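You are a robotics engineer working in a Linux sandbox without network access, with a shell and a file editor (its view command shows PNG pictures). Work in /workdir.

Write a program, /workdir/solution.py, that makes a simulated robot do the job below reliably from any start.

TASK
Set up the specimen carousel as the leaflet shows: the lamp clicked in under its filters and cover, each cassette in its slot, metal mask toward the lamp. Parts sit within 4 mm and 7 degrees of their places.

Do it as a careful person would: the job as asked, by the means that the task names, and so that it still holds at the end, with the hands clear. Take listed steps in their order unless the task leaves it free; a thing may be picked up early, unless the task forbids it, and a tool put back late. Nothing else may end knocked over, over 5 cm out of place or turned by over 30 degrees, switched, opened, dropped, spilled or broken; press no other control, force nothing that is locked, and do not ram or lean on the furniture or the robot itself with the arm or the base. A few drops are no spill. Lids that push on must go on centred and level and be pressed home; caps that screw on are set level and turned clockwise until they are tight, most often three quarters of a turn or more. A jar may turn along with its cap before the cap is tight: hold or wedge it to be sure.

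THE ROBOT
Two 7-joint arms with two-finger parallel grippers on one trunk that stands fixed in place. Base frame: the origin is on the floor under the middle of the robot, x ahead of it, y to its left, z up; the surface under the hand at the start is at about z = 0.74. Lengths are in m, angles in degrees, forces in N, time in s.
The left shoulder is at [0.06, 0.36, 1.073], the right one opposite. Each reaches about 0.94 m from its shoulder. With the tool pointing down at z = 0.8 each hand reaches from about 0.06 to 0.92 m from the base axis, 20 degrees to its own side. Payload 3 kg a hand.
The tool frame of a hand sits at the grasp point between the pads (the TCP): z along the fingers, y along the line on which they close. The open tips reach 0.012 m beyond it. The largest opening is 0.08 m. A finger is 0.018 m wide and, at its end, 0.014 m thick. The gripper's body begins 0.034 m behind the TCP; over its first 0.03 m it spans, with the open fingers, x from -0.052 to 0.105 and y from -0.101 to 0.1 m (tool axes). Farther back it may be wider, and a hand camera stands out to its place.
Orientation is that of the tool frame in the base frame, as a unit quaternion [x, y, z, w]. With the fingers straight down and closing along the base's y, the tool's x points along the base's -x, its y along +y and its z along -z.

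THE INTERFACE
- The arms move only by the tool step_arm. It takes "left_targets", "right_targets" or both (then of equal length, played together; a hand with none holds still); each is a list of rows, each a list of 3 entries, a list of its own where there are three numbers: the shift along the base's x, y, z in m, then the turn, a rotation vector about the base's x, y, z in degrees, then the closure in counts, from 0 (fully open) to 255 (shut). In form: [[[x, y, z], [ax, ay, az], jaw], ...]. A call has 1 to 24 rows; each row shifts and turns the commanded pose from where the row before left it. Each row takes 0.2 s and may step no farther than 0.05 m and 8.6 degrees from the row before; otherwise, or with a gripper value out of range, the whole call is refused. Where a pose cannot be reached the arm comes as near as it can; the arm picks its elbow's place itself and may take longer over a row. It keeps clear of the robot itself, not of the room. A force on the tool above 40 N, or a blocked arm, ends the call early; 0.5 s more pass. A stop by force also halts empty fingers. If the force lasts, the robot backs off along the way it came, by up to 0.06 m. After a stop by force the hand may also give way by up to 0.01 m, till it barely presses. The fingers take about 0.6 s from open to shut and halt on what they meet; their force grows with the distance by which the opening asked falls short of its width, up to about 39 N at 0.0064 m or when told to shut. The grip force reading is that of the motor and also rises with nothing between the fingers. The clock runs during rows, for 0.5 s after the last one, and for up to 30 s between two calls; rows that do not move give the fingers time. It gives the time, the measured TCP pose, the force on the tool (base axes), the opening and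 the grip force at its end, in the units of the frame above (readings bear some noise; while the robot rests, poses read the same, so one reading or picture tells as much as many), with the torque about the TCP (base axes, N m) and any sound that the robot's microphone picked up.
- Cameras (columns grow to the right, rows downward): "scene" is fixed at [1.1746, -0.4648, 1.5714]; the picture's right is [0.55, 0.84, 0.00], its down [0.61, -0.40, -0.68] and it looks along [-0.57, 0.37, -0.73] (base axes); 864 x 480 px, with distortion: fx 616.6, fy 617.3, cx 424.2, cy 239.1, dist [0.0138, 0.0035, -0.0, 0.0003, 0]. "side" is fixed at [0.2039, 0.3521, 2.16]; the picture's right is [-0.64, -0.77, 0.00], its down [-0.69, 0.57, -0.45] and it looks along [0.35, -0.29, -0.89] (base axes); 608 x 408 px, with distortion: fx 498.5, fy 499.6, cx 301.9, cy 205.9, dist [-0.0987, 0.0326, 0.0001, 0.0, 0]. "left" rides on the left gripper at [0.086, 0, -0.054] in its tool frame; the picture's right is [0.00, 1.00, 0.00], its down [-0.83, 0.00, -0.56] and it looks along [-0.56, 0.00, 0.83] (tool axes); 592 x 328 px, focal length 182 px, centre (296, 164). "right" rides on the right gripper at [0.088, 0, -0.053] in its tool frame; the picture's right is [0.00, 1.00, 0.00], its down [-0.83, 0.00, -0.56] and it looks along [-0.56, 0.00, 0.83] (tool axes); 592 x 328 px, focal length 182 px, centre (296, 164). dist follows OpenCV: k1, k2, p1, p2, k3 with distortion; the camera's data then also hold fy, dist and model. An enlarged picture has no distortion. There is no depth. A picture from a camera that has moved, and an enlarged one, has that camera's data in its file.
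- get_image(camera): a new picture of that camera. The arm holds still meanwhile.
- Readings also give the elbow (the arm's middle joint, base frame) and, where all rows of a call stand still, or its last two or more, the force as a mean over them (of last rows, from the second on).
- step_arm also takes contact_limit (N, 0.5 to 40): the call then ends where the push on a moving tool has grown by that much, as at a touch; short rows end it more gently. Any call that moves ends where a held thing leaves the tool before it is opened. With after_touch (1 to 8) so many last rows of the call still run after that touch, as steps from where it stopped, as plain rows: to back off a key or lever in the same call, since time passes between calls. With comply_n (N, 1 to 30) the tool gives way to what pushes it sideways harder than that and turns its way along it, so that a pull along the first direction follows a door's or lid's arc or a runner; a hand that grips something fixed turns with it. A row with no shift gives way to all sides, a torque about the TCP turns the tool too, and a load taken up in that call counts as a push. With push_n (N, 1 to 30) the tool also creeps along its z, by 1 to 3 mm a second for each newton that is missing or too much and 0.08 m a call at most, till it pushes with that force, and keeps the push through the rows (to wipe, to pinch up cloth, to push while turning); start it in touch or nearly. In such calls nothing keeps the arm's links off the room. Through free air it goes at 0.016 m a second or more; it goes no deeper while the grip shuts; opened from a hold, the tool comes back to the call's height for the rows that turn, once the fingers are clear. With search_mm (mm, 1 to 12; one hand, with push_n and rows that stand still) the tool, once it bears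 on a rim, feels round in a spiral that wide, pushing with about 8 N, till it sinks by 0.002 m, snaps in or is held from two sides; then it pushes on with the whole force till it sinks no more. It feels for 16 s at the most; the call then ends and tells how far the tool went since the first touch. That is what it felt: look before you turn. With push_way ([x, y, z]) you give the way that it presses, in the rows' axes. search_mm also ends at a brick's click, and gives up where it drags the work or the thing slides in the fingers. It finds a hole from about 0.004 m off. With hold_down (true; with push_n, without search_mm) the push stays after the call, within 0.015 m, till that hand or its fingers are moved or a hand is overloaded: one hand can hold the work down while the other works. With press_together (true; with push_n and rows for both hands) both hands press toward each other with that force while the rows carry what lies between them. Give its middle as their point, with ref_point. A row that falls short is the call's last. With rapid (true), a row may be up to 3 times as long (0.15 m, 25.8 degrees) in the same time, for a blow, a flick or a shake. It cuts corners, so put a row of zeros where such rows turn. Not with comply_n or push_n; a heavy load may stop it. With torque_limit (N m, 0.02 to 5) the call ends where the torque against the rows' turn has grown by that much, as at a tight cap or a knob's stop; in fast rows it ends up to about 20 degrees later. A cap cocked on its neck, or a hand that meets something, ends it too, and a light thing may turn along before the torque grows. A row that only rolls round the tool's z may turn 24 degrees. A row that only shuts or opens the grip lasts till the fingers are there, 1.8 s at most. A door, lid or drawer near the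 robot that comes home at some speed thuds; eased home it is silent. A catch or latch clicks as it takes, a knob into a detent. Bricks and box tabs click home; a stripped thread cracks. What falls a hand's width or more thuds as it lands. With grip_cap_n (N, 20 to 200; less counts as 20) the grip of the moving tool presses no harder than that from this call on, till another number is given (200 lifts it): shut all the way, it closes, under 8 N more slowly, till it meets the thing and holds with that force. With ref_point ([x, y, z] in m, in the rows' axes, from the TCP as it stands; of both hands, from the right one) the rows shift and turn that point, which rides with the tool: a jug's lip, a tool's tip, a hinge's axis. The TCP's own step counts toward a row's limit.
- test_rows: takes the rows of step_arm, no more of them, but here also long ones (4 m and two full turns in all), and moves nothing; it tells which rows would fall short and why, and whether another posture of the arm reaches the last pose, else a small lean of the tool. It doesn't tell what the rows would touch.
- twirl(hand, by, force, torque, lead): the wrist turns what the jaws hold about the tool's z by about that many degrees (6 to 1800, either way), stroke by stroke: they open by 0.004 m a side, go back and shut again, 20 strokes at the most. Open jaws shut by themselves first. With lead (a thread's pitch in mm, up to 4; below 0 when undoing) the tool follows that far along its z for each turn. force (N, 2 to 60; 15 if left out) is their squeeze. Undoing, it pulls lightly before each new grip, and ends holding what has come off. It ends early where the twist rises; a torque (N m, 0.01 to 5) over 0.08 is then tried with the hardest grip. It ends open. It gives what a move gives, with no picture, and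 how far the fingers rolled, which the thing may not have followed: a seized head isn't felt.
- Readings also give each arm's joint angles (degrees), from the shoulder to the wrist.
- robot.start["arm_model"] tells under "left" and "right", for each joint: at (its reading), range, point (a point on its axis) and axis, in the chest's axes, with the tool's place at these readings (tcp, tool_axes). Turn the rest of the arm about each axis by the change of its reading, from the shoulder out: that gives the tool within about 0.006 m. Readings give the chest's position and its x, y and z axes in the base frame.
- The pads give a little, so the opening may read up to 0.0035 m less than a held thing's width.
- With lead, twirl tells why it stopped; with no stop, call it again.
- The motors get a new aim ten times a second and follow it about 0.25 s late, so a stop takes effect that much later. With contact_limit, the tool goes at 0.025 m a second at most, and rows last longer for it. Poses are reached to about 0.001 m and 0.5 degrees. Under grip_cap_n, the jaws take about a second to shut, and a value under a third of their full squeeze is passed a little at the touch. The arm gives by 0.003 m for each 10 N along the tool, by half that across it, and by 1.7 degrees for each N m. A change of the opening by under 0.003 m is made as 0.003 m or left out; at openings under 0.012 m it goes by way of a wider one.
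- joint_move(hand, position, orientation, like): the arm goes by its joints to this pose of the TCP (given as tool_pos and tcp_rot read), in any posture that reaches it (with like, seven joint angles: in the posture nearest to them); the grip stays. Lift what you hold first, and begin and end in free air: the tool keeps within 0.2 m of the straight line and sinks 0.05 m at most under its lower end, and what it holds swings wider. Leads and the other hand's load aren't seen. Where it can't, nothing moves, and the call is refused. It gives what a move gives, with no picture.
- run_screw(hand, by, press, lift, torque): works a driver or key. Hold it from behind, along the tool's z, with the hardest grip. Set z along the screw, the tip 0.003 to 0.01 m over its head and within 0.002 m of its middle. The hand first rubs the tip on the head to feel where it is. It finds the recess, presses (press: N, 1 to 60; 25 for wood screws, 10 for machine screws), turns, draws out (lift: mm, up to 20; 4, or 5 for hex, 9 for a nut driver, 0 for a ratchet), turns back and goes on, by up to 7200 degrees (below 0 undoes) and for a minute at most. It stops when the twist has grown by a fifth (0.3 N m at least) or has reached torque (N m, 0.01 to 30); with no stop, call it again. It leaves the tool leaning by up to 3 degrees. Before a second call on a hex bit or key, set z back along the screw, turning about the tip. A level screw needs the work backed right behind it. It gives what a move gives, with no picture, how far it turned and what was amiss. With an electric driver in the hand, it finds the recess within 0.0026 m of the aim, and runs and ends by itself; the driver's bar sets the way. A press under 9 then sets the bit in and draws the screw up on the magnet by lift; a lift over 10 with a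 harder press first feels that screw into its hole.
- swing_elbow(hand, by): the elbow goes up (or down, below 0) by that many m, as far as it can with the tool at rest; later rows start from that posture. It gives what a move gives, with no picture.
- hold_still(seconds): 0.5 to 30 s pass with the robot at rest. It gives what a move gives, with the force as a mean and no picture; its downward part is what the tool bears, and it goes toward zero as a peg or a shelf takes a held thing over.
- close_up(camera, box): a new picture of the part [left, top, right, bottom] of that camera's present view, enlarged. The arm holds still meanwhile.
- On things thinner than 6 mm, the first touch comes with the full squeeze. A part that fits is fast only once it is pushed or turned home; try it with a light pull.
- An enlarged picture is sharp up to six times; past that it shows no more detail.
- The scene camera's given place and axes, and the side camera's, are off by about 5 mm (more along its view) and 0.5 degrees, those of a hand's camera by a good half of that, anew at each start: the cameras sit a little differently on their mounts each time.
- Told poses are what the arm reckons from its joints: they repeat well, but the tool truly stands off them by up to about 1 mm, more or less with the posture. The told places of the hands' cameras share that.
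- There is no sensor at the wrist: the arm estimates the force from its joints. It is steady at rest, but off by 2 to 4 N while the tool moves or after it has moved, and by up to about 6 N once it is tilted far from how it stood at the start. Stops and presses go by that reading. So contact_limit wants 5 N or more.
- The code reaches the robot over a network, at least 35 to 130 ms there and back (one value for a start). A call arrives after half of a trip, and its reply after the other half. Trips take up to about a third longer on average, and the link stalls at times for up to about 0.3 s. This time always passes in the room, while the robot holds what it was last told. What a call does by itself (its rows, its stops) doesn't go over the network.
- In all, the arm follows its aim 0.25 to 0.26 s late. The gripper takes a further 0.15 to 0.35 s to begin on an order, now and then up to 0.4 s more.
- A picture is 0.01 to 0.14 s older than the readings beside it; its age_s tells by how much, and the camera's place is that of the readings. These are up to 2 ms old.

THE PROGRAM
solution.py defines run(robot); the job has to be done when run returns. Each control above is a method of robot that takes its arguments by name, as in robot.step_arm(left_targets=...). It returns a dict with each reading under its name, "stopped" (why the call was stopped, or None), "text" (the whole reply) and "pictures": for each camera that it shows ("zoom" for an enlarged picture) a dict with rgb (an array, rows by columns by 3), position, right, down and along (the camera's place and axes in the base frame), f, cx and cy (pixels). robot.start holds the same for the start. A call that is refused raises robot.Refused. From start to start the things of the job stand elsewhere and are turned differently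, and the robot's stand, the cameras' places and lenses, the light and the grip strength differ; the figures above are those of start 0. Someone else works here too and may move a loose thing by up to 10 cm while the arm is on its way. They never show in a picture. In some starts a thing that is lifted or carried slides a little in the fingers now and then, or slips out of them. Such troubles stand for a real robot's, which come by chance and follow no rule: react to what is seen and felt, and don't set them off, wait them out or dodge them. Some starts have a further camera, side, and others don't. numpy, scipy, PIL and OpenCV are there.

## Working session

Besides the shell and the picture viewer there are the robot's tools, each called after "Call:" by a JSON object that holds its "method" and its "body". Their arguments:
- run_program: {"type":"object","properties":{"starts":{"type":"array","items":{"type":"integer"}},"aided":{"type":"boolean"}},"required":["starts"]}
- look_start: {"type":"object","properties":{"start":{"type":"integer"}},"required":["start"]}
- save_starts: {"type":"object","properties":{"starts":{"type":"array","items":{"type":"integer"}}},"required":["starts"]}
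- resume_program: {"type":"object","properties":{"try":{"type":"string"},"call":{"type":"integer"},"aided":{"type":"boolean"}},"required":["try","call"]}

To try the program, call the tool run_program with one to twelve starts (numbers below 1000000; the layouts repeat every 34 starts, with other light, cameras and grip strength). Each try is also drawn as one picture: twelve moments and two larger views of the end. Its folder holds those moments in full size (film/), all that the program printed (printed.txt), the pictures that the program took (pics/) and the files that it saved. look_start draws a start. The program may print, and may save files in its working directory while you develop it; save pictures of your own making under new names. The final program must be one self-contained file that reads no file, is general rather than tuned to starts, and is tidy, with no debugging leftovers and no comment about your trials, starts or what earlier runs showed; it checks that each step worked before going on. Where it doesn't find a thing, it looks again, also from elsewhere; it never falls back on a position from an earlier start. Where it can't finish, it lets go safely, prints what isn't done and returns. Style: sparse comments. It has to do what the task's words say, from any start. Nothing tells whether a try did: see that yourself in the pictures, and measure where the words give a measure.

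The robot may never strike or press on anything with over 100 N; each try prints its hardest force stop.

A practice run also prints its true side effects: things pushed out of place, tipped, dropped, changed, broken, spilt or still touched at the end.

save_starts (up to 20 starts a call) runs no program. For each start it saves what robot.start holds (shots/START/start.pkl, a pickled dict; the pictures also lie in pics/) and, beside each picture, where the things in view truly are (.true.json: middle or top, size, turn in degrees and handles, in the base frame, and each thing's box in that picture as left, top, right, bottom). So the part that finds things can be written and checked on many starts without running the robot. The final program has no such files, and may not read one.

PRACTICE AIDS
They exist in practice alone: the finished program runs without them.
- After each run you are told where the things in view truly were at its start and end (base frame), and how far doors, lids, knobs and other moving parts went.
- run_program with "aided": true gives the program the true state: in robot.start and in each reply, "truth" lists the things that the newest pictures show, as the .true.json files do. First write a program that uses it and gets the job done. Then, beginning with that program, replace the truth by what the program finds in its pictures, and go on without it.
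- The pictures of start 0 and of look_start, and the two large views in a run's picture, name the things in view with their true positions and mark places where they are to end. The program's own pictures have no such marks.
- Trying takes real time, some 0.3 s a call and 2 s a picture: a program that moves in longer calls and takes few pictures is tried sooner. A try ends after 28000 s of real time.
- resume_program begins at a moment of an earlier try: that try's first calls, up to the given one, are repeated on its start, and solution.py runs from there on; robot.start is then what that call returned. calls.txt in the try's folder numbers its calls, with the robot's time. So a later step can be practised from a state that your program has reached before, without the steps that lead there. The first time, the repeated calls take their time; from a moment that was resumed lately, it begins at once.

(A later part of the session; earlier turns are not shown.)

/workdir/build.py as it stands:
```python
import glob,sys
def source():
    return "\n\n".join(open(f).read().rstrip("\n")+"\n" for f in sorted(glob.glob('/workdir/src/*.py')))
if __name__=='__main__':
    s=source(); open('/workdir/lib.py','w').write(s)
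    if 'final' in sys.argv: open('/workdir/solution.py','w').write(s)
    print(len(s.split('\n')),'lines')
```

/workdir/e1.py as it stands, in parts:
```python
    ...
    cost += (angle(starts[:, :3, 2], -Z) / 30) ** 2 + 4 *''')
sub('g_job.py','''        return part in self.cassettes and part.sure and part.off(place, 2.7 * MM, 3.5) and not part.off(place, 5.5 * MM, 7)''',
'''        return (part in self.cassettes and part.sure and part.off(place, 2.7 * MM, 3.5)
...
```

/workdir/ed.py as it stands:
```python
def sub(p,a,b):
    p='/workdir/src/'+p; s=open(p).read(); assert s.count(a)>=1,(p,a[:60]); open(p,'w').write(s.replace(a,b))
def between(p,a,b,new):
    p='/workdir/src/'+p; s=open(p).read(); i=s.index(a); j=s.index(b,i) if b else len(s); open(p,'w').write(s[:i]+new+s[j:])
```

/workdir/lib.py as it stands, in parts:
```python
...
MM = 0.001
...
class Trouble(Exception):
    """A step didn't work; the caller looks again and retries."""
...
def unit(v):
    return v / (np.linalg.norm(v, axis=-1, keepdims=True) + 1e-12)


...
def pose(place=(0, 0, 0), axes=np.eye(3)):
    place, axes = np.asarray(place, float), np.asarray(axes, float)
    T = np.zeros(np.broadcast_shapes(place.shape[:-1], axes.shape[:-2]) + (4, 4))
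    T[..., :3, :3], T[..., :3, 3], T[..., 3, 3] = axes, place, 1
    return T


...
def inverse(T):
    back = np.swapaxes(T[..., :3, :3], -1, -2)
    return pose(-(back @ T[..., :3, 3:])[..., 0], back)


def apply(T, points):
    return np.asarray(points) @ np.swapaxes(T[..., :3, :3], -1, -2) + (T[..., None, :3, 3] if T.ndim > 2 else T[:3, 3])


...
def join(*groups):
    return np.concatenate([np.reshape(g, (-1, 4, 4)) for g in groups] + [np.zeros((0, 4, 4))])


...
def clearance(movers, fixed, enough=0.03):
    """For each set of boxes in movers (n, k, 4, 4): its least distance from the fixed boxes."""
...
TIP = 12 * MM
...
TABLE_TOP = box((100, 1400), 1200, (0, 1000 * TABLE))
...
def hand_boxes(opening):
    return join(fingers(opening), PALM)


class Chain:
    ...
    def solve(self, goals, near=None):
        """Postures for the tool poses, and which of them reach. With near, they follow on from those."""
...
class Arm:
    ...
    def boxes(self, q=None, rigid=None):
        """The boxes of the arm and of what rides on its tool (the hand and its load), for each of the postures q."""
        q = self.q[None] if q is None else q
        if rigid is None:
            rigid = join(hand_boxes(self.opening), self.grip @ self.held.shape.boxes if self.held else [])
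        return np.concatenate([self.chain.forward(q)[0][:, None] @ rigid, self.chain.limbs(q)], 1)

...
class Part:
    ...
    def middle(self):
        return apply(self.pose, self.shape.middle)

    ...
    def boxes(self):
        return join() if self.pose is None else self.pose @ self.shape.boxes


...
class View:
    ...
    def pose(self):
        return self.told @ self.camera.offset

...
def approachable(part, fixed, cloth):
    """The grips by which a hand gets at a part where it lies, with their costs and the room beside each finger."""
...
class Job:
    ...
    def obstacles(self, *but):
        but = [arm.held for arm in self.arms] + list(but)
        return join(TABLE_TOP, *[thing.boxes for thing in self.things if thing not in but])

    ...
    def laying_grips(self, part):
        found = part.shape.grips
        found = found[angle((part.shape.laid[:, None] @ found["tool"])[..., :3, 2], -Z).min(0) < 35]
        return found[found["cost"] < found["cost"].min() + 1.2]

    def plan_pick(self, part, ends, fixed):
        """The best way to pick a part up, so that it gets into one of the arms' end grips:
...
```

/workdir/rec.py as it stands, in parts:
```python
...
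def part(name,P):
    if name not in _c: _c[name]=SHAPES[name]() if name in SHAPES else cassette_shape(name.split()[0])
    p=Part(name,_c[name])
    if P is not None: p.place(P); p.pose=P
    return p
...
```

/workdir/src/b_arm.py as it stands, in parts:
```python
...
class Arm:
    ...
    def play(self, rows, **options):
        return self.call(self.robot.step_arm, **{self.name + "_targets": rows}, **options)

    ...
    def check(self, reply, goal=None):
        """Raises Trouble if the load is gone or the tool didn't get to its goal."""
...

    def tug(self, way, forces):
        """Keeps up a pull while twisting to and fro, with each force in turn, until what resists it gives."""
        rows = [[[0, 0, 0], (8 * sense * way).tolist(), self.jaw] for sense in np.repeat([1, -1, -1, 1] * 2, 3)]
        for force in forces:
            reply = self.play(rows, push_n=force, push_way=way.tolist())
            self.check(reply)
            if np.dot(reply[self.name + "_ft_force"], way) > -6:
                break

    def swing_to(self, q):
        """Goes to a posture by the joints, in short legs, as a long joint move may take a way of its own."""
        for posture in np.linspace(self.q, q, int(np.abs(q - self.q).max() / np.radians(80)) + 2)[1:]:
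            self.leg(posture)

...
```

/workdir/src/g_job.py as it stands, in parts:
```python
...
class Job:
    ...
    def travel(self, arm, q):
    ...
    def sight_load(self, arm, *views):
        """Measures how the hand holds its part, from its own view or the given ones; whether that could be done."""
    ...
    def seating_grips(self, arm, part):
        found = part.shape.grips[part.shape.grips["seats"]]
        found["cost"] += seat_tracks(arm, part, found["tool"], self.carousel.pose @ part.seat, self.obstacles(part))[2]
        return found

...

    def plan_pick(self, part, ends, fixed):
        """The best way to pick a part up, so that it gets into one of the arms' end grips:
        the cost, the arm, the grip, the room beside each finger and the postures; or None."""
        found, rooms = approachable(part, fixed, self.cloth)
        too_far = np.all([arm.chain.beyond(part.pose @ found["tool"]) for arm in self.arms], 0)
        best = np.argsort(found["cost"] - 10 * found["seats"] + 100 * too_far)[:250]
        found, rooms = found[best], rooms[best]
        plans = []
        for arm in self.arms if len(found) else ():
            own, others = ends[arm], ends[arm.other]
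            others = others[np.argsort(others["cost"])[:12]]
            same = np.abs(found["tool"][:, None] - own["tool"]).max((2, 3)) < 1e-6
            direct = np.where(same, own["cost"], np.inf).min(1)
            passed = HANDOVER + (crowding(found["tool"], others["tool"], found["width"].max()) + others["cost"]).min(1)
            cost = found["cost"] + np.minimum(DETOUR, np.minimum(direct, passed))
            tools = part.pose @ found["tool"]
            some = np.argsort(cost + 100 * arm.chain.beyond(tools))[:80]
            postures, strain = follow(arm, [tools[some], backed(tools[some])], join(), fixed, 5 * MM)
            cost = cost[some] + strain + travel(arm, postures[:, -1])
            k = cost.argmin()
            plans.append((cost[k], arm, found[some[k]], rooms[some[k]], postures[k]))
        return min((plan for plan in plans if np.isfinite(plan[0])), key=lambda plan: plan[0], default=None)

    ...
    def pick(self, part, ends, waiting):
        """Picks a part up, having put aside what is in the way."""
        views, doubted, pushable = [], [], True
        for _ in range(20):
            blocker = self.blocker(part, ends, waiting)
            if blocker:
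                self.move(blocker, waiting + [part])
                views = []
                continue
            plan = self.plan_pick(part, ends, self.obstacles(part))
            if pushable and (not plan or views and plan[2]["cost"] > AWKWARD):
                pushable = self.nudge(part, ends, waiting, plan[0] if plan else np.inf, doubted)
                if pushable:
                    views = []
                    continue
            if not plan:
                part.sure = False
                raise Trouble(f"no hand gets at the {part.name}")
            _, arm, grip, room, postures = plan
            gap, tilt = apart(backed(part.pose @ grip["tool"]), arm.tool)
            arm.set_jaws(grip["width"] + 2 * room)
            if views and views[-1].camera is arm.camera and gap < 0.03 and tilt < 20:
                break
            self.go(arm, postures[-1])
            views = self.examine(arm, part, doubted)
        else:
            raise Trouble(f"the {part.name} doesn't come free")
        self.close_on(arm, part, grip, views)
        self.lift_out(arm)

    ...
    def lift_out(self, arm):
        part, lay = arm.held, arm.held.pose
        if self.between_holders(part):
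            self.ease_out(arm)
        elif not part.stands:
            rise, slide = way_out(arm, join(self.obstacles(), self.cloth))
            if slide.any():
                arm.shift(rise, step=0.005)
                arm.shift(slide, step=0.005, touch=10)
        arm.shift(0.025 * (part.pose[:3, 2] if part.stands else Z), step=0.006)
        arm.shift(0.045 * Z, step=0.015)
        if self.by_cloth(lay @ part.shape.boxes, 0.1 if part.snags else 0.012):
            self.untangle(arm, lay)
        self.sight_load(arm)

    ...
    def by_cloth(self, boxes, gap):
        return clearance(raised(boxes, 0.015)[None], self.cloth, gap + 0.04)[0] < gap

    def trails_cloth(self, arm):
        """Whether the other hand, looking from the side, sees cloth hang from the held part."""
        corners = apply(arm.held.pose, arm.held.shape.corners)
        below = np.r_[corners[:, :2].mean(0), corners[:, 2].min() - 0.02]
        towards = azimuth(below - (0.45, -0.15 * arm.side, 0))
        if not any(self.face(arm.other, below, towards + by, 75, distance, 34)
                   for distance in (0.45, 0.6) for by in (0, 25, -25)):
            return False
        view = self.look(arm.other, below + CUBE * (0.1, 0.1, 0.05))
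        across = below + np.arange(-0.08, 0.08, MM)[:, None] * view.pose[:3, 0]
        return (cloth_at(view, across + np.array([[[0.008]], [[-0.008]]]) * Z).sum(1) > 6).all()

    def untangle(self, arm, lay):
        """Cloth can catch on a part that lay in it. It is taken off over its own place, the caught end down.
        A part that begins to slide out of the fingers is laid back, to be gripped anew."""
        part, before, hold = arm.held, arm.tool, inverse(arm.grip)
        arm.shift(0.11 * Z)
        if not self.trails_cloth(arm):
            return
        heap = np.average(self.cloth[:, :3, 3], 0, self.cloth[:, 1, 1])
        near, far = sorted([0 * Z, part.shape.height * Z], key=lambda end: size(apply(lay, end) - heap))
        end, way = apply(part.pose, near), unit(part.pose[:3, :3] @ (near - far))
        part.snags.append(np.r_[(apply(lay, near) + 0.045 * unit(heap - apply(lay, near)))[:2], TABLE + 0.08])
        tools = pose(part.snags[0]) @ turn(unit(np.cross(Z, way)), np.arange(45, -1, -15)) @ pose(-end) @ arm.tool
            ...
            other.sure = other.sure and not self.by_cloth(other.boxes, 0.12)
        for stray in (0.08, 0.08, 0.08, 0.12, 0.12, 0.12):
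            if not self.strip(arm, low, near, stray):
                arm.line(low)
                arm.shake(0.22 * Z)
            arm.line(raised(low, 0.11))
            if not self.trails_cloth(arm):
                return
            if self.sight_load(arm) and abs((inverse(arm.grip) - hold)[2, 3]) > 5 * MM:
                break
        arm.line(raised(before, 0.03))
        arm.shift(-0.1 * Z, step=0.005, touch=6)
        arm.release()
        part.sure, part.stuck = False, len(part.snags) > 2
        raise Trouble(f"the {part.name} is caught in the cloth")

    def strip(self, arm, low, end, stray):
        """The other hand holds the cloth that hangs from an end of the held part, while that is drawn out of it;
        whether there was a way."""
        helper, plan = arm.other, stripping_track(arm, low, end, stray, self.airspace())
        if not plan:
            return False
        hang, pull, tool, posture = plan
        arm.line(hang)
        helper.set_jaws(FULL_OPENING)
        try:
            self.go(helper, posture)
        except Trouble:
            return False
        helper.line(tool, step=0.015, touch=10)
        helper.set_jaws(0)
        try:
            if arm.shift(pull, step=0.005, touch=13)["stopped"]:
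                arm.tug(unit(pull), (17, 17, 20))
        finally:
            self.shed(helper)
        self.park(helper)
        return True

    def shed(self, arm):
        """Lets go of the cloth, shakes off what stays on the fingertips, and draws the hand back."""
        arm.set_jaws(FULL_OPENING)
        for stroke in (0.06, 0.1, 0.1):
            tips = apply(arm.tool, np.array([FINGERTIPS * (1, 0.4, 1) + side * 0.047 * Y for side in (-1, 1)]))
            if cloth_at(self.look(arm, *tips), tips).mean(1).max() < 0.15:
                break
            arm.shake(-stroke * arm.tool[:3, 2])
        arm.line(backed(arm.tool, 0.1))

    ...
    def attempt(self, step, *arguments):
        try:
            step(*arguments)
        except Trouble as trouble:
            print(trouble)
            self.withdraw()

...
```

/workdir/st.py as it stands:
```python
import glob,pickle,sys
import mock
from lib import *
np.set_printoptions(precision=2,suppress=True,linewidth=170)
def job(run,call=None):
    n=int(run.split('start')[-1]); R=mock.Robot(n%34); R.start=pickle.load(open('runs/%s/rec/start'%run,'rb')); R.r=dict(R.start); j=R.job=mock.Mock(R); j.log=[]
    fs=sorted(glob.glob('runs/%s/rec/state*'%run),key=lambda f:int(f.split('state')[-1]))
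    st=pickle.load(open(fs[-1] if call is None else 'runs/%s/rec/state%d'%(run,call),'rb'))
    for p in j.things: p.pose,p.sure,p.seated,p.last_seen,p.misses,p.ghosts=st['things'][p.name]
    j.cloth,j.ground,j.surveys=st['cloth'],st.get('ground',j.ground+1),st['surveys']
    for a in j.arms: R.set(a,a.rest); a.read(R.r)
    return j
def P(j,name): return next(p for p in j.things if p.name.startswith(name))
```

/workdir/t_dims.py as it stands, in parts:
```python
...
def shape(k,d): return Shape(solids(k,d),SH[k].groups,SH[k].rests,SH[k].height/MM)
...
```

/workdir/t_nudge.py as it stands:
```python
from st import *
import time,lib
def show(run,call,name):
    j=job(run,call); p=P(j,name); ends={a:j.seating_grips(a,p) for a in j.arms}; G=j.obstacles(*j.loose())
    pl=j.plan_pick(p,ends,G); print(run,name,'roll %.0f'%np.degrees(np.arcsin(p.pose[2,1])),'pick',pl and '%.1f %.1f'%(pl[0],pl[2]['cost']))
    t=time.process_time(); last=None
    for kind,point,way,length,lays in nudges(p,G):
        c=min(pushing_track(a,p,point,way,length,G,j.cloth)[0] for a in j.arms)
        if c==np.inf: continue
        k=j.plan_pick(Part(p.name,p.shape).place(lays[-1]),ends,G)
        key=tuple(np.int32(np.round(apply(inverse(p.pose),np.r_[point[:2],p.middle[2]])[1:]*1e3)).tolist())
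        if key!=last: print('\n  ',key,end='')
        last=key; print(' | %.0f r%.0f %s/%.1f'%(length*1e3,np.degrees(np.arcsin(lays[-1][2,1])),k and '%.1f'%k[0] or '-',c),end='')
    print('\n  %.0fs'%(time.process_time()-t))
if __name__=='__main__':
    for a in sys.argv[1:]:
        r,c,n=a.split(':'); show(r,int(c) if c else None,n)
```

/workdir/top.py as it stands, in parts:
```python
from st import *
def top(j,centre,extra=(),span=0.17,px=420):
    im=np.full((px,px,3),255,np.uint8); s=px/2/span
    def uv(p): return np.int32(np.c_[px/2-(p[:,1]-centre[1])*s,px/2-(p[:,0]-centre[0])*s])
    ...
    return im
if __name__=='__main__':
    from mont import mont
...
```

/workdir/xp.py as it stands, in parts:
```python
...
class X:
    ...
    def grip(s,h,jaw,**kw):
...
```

```bash
cd /workdir && python3 top.py 054_start241:423:black; python3 t_nudge.py 054_start241:423:black; sed -n '/MOVE #320/,/slipped/p' runs/054_start241/log.txt | cut -c1-140; sed -n 330,336p runs/054_start241/calls.txt
```

```text
054_start241 black roll -0 pick None

  14s
 386.0 MOVE #320 red cassette []
 386.0 MOVE #320 black cassette ['red cassette']
 391.8   47 sight black s0.66 q0.68/0.68 n184 moved 1.6 2.7 err [-0.8 -0.3  0.7] tilt 95.9/97 yaw -0.5 
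 391.8   48 recheck pink s0.45 q0.75/0.75 n120 moved 4.0 2.3 err [-0.4 -0.2  0.9] tilt 102.5/102 yaw -0.8 
 391.8   close_on #325 right black cassette cost 0.7 w 38 open 49 tip [ 3.5  0.  68. ] z [10.  0. -0.]
 396.2   49 sight black s0.74 q0.75/0.72 n365 moved 1.1 1.0 err [ 0.2 -0.9  0.8] tilt 96.9/97 yaw -0.5 
 400.3     grasp right 37.2/37.5 True
 403.3   50 sight_load black s0.64 q0.51/0.51 n187 moved 1.3 0.5 err [-0.5 -1.   0.5] tilt 97.2/97 yaw -0.4 
 405.0    #334 joint_move stopped (right hand): the held thing left the tool; the commanded pose is now the measured ['heard: thud, thud'] [
 406.2   put_down None
 406.2 !! the black cassette slipped out of the right hand
330 400.3 s step_arm
331 401.9 s step_arm
332 403.3 s step_arm
333 403.4 s close_up
334 405.0 s joint_move
335 406.2 s step_arm
336 407.4 s step_arm
```

View /workdir/v/a.png

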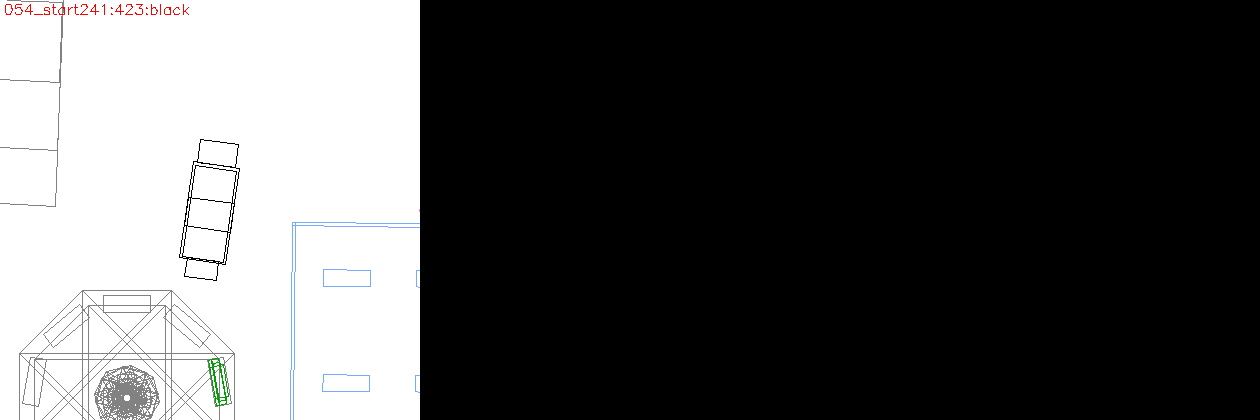

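```bash
cd /workdir && python3 - <<'E'
from st import *
import lib
j=job('054_start241',423); p=P(j,'black'); ends=dict.fromkeys(j.arms,j.laying_grips(p))
def t(tag,fixed):
    pl=j.plan_pick(p,ends,fixed)
    print(tag,pl and ('%.1f'%pl[0],pl[1].name,apply(pl[2]['tool'],TIP*Z)*1e3,(p.pose@pl[2]['tool'])[:3,2],(p.pose@pl[2]['tool'])[:3,0]))
    return pl
t('all',j.obstacles(p)); t('no green',j.obstacles(p,P(j,'green'))); t('no tower',j.obstacles(p,*j.tower)); pl=t('no both',j.obstacles(p,*j.tower,P(j,'green')))
pl=t('bare',join(TABLE_TOP))
a=j.arms[1]; found,_=approachable(p,join(TABLE_TOP),join()); tools=p.pose@found['tool']; q,ok=a.chain.solve(tools); print(len(found),ok.sum())
q=q[ok]; f=found[ok]; tools=tools[ok]
rows=[]
for k in range(len(q)):
    B=a.boxes(q[k:k+1],hand_boxes(f['width'][k]+0.006))[0]
    c=np.array([clearance(b[None,None],j.obstacles(p)[1:],0.03)[0] for b in B])*1e3
    rows.append((c[6:].min(),k,c))
for m,k,c in sorted(rows,key=lambda r:-r[0])[:6]: print('%.1f'%f['cost'][k],apply(f['tool'][k],TIP*Z)*1e3,tools[k,:3,2],tools[k,:3,0],c.round())
E
```

```text
all None
no green None
no tower None
no both ('8.0', 'right', array([ -0.22,   0.04, 109.  ]), array([-0.01,  0.17, -0.98]), array([-0.99,  0.14,  0.03]))
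bare ('4.3', 'right', array([ -0.97,   0.  , 108.74]), array([ 0.23, -0.03, -0.97]), array([-0.96,  0.13, -0.23]))
319 85
5.1 [ -0.22   0.04 109.  ] [-0.01  0.17 -0.98] [ 0.99 -0.14 -0.03] [30. 30. 28.  8.  7.  7.  8. 11. 30. 30. 18.  2. 30.  4. 18.]
9.4 [ -3.17   0.56 109.  ] [-0.01  0.17 -0.98] [ 0.99 -0.14 -0.03] [30. 30. 28.  8.  7.  7.  7.  8. 30. 30. 18.  2. 30.  4. 15.]
9.4 [ -3.17   0.56 109.  ] [-0.01  0.17 -0.98] [-0.99  0.14  0.03] [  8.   7.   7.  30.  30.  28.   7.  30. -13.  -7.  18.   2.  30.   4.  15.]
5.1 [ -0.22   0.04 109.  ] [-0.01  0.17 -0.98] [-0.99  0.14  0.03] [  8.   7.   7.  30.  30.  28.   8.  30. -13.  -7.  18.   2.  30.   4.  18.]
3.5 [ 0.48  0.   77.13] [ 0.23 -0.03 -0.97] [-0.96  0.13 -0.23] [ 30.  30.  30.  30.  30.  30.  20.  30.  -3.  10.  15. -12.  30. -24. -19.]
3.5 [ 0.48  0.   77.13] [ 0.23 -0.03 -0.97] [ 0.96 -0.13  0.23] [ 30.  30.  30.  30.  30.  30.  20.  -2.  30.  30.  15. -12.  30. -24. -19.]
```

```bash
cd /workdir && python3 - <<'E'
from ed import *
between('b_arm.py','    def tug(self','    def swing_to','''    def tug(self, way, force):
        """Keeps up a pull while twisting to and fro; whether something still resists it."""
        rows = [[[0, 0, 0], (8 * sense * way).tolist(), self.jaw] for sense in np.repeat([1, -1, -1, 1], 3)]
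        reply = self.play(rows, push_n=force, push_way=way.tolist())
        self.check(reply)
        return np.dot(reply[self.name + "_ft_force"], way) < -6

''')
sub('g_job.py','''                arm.tug(unit(pull), (17, 17, 20))
''','''                for force in (16, 17, 19, 21, 23, 25, 27):
                    if not arm.tug(unit(pull), force) or self.slide(arm, grip) > 2.5 * MM:
                        break
''')
sub('g_job.py','''        hang, pull, tool, posture = plan
''','''        (hang, pull, tool, posture), grip = plan, arm.grip
''')
sub('g_job.py','''part, before, hold = arm.held, arm.tool, inverse(arm.grip)''','''part, before, grip = arm.held, arm.tool, arm.grip''')
sub('g_job.py','''            if self.sight_load(arm) and abs((inverse(arm.grip) - hold)[2, 3]) > 5 * MM:
''','''            if self.slide(arm, grip) > 5 * MM:
''')
sub('g_job.py','''    def untangle(self, arm, lay):''','''    def slide(self, arm, grip):
        """Measures how far the held part has slid along its axis between the fingertips, since it had that grip."""
        self.sight_load(arm)
        return abs(np.diff(apply(inverse(join(grip, arm.grip)), [9 * MM * Z])[:, 0, 2])[0])

    def untangle(self, arm, lay):''')
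sub('g_job.py','for stroke in (0.06, 0.1, 0.1):','for stroke in (0.06, 0.1):')
sub('g_job.py','''        part, lay = arm.held, arm.held.pose
''','''        part, lay, risky = arm.held, arm.held.pose, self.may_snag(arm.held)
''')
sub('g_job.py','''        if self.by_cloth(lay @ part.shape.boxes, 0.1 if part.snags else 0.012):
''','''        if risky:
''')
sub('g_job.py','''    def trails_cloth(self''','''    def may_snag(self, part):
        return self.by_cloth(part.boxes, 0.1 if part.snags else 0.012)

    def trails_cloth(self''')
sub('g_job.py','def plan_pick(self, part, ends, fixed):','def plan_pick(self, part, ends, fixed, margin=5 * MM):')
sub('g_job.py','''join(), fixed, 5 * MM)
            cost = cost[some] + strain + travel(arm, postures[:, -1])
''','''join(), fixed, margin)
            cost = cost[some] + strain + travel(arm, postures[:, -1])
            cost += 5 * (arm.side * part.middle[1] < 0 and self.may_snag(part))  # the other hand may have to get past
''')
sub('g_job.py','''            if not plan:
                part.sure = False
                raise Trouble(f"no hand''','''            plan = plan or self.plan_pick(part, ends, self.obstacles(part), -2 * MM)
            if not plan:
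                part.sure = False
                raise Trouble(f"no hand''')
E
python3 build.py
python3 - <<'E'
from st import *
j=job('054_start241',423); p=P(j,'black'); ends={a:j.seating_grips(a,p) for a in j.arms}
pl=j.plan_pick(p,ends,j.obstacles(p),-2*MM); print(pl[0],apply(pl[2]['tool'],TIP*Z)*1e3,pl[2]['cost'])
j=job('054_start240',615); p=P(j,'yellow'); ends={a:j.seating_grips(a,p) for a in j.arms}
pl=j.plan_pick(p,ends,j.obstacles(p)); print(pl[0],pl[1].name,apply(pl[2]['tool'],TIP*Z)*1e3,pl[2]['cost'])
a=pl[1]; a.grip=inverse(pl[2]['tool']); g=a.grip; a.grip=g@pose(0.004*Z); j.sight_load=lambda a:1; print(j.slide(a,g))
E
cat > solution.py <<'E'
import sys; sys.path.insert(0,'/workdir')
import dev
def f(j,robot):
    p=next(p for p in j.parts if p.name.startswith('black'))
    for k in range(3):
        if not p.seated: j.attempt(j.fetch,p,False)
def run(robot): dev.run(robot,state=('054_start241',423),job=f)
E
```

```text
2396 lines
13.61253295983609 [ -0.22   0.04 109.  ] 5.121789718587305
3.585523820462833 left [ 3.5  0.  77. ] 1.55049312961303
0.0039999999999840025
```

Call:
{"method": "resume_program", "body": {"try": "054_start241", "call": 423, "aided": true}}

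```text
start 241: the program ran to its end; ended at 634 s after 83 calls; force stops 0; side effects: none; picture: runs/055_start241/film.png
truly, at the start (base frame, m): specimen carousel middle [0.725, -0.055, 0.769], turned -90.0 degrees; panel cassette middle [0.763, -0.264, 0.761], turned 67.0 degrees; swatch cassette middle [0.781, -0.217, 0.753], turned -161.0 degrees; swatch cassette middle [0.65, -0.235, 0.801], turned -90.0 degrees; swatch cassette middle [0.727, -0.391, 0.765], turned -159.0 degrees; swatch cassette middle [0.876, -0.211, 0.752], turned -175.0 degrees; swatch cassette middle [0.739, -0.442, 0.757], turned -130.0 degrees; swatch cassette middle [0.685, -0.351, 0.755], turned -14.0 degrees; swatch cassette middle [0.842, -0.326, 0.76], turned 111.0 degrees; swatch cassette middle [0.589, -0.425, 0.752], turned 29.0 degrees; narrow filter middle [0.783, 0.078, 0.787], turned 13.0 degrees; wide filter middle [0.559, 0.226, 0.796], turned -100.0 degrees; lamp cover middle [0.776, 0.235, 0.759], turned -87.0 degrees; xenon lamp middle [0.742, 0.29, 0.791], turned -88.0 degrees; parts tray middle [0.735, -0.31, 0.75], turned -90.0 degrees; parts tray middle [0.714, 0.234, 0.749], turned -88.0 degrees
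truly, at the end (base frame, m): specimen carousel middle [0.725, -0.055, 0.769], turned -90.0 degrees; panel cassette middle [0.654, -0.081, 0.83], turned 110.0 degrees; swatch cassette middle [0.688, -0.121, 0.83], turned 150.0 degrees; swatch cassette middle [0.739, -0.13, 0.83], turned -170.0 degrees; swatch cassette middle [0.729, -0.387, 0.764], turned -163.0 degrees; swatch cassette middle [0.451, 0.001, 0.746], turned -151.0 degrees; swatch cassette middle [0.74, -0.439, 0.755], turned -131.0 degrees; swatch cassette middle [0.68, -0.345, 0.751], turned -1.0 degrees; swatch cassette middle [0.845, -0.323, 0.76], turned 108.0 degrees; swatch cassette middle [0.589, -0.425, 0.751], turned 29.0 degrees; narrow filter middle [0.726, -0.055, 0.829], turned -98.0 degrees; wide filter middle [0.726, -0.055, 0.831], turned -133.0 degrees; lamp cover middle [0.726, -0.055, 0.893], turned -91.0 degrees; xenon lamp middle [0.726, -0.055, 0.83], turned -149.0 degrees; parts tray middle [0.738, -0.307, 0.75], turned -90.0 degrees; parts tray middle [0.714, 0.234, 0.749], turned -88.0 degrees
```

```bash
cd /workdir && grep -v "line_up\|sight_load" runs/055_start241/log.txt | cut -c1-140
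```

```text
 497.2 MOVE #0 black cassette []
 538.8   1 sight black s0.72 q0.57/0.57 n188 moved 0.8 1.1 err [-0.5 -0.8 -0.1] tilt 89.4/88 yaw -0.2 
 538.8   close_on #7 right black cassette cost 5.8 w 26 open 32 tip [ -0.2   0.  109. ] z [-9.8  1.7 -0. ]
 544.1   2 sight black s0.81 q0.57/0.54 n367 moved 0.4 0.1 err [-0.5 -1.   0.2] tilt 89.4/88 yaw -0.2 
 548.3     grasp right 25.2/25.6 True
 552.0   hand_over False
 563.1   5 sight black s0.73 q0.57/0.57 n182 moved 1.6 0.3 err [ 0.8 -0.9  0.7] tilt 90.0/88 yaw -0.3 
 563.1   put_down True
 563.1 MOVE #25 black cassette []
 566.1   6 sight black s0.74 q0.51/0.51 n212 moved 0.3 0.5 err [ 0.9 -0.8  1. ] tilt 89.6/88 yaw -0.2 
 566.1   close_on #29 right black cassette cost 0.3 w 38 open 49 tip [-3.5  0.  50. ] z [-10.   0.  -0.]
 569.3   7 sight black s0.86 q0.53/0.51 n406 moved 0.4 0.4 err [ 0.7 -0.9  0.6] tilt 89.2/88 yaw -0.2 
 573.5     grasp right 37.2/37.5 True
 594.3     grasp left 25.2/25.6 True
 596.9   hand_over True
 618.8    #68 step_arm stopped in row 14 (left hand): the force on the tool changed by as much as was asked; the  [] [array([ 0.4, -0.1, -0.
 618.8     pressed, to go [-0.4 -0.3 -0. ]
 622.1   15 gauge black s0.31 q0.53/0.53 n202 moved 2.2 2.9 err [-0.3  0.  -0. ] tilt 2.9/3 yaw -0.1 
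 622.1   close_on #72 left black cassette cost 0.0 w 26 open 34 tip [  0.   0. 101.] z [  0.   0. -10.]
 625.6   16 sight black s0.35 q0.55/0.53 n403 moved 0.1 0.2 err [-0.3 -0.  -0.1] tilt 3.0/3 yaw 0.0 
 629.6     grasp left 25.2/25.6 True
 634.3   17 gauge black s0.30 q0.54/0.54 n201 moved 0.5 0.1 err [ 0.1 -0.1  0. ] tilt 0.1/0 yaw 0.1 
```

```bash
cd /workdir && ls && cat solution.py && wc -l src/* lib.py && cat build.py
```

```text
__pycache__
attic
build.py
collect.py
crop.py
data
dev.py
ds.py
e1.py
ed.py
kin0.py
lib.py
m1.py
m2.py
m3.py
m4.py
meas.py
mk.sh
mock.py
mont.py
pics
rec.py
runs
shots
solution.py
src
st.py
start0
t1.py
t_a.py
t_ax.py
t_blue.py
t_cloth.py
t_dbg.py
t_dims.py
t_hand.py
t_hid.py
t_insp.py
t_kin.py
t_leaf.py
t_lean.py
t_load.py
t_near.py
t_nudge.py
t_order.py
t_ov.py
t_rack.py
t_ring.py
t_s.py
t_show.py
t_stand.py
t_stat.py
t_strip.py
t_strip2.py
t_swing.py
t_top.py
t_vis.py
top.py
ts.sh
tv.sh
v
xc.py
xp.py
xp2.py
xp3.py
xs.py
xt.py
xw.py
import sys; sys.path.insert(0,'/workdir')
import dev
def f(j,robot):
    p=next(p for p in j.parts if p.name.startswith('black'))
    for k in range(3):
        if not p.seated: j.attempt(j.fetch,p,False)
def run(robot): dev.run(robot,state=('054_start241',423),job=f)
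   155 src/a_geometry.py
   278 src/b_arm.py
   348 src/c_shapes.py
   125 src/d_camera.py
   303 src/e_vision.py
   267 src/f_plan.py
   907 src/g_job.py
  2395 lib.py
  4778 total
import glob,sys
def source():
    return "\n\n".join(open(f).read().rstrip("\n")+"\n" for f in sorted(glob.glob('/workdir/src/*.py')))
if __name__=='__main__':
    s=source(); open('/workdir/lib.py','w').write(s)
    if 'final' in sys.argv: open('/workdir/solution.py','w').write(s)
    print(len(s.split('\n')),'lines')
```

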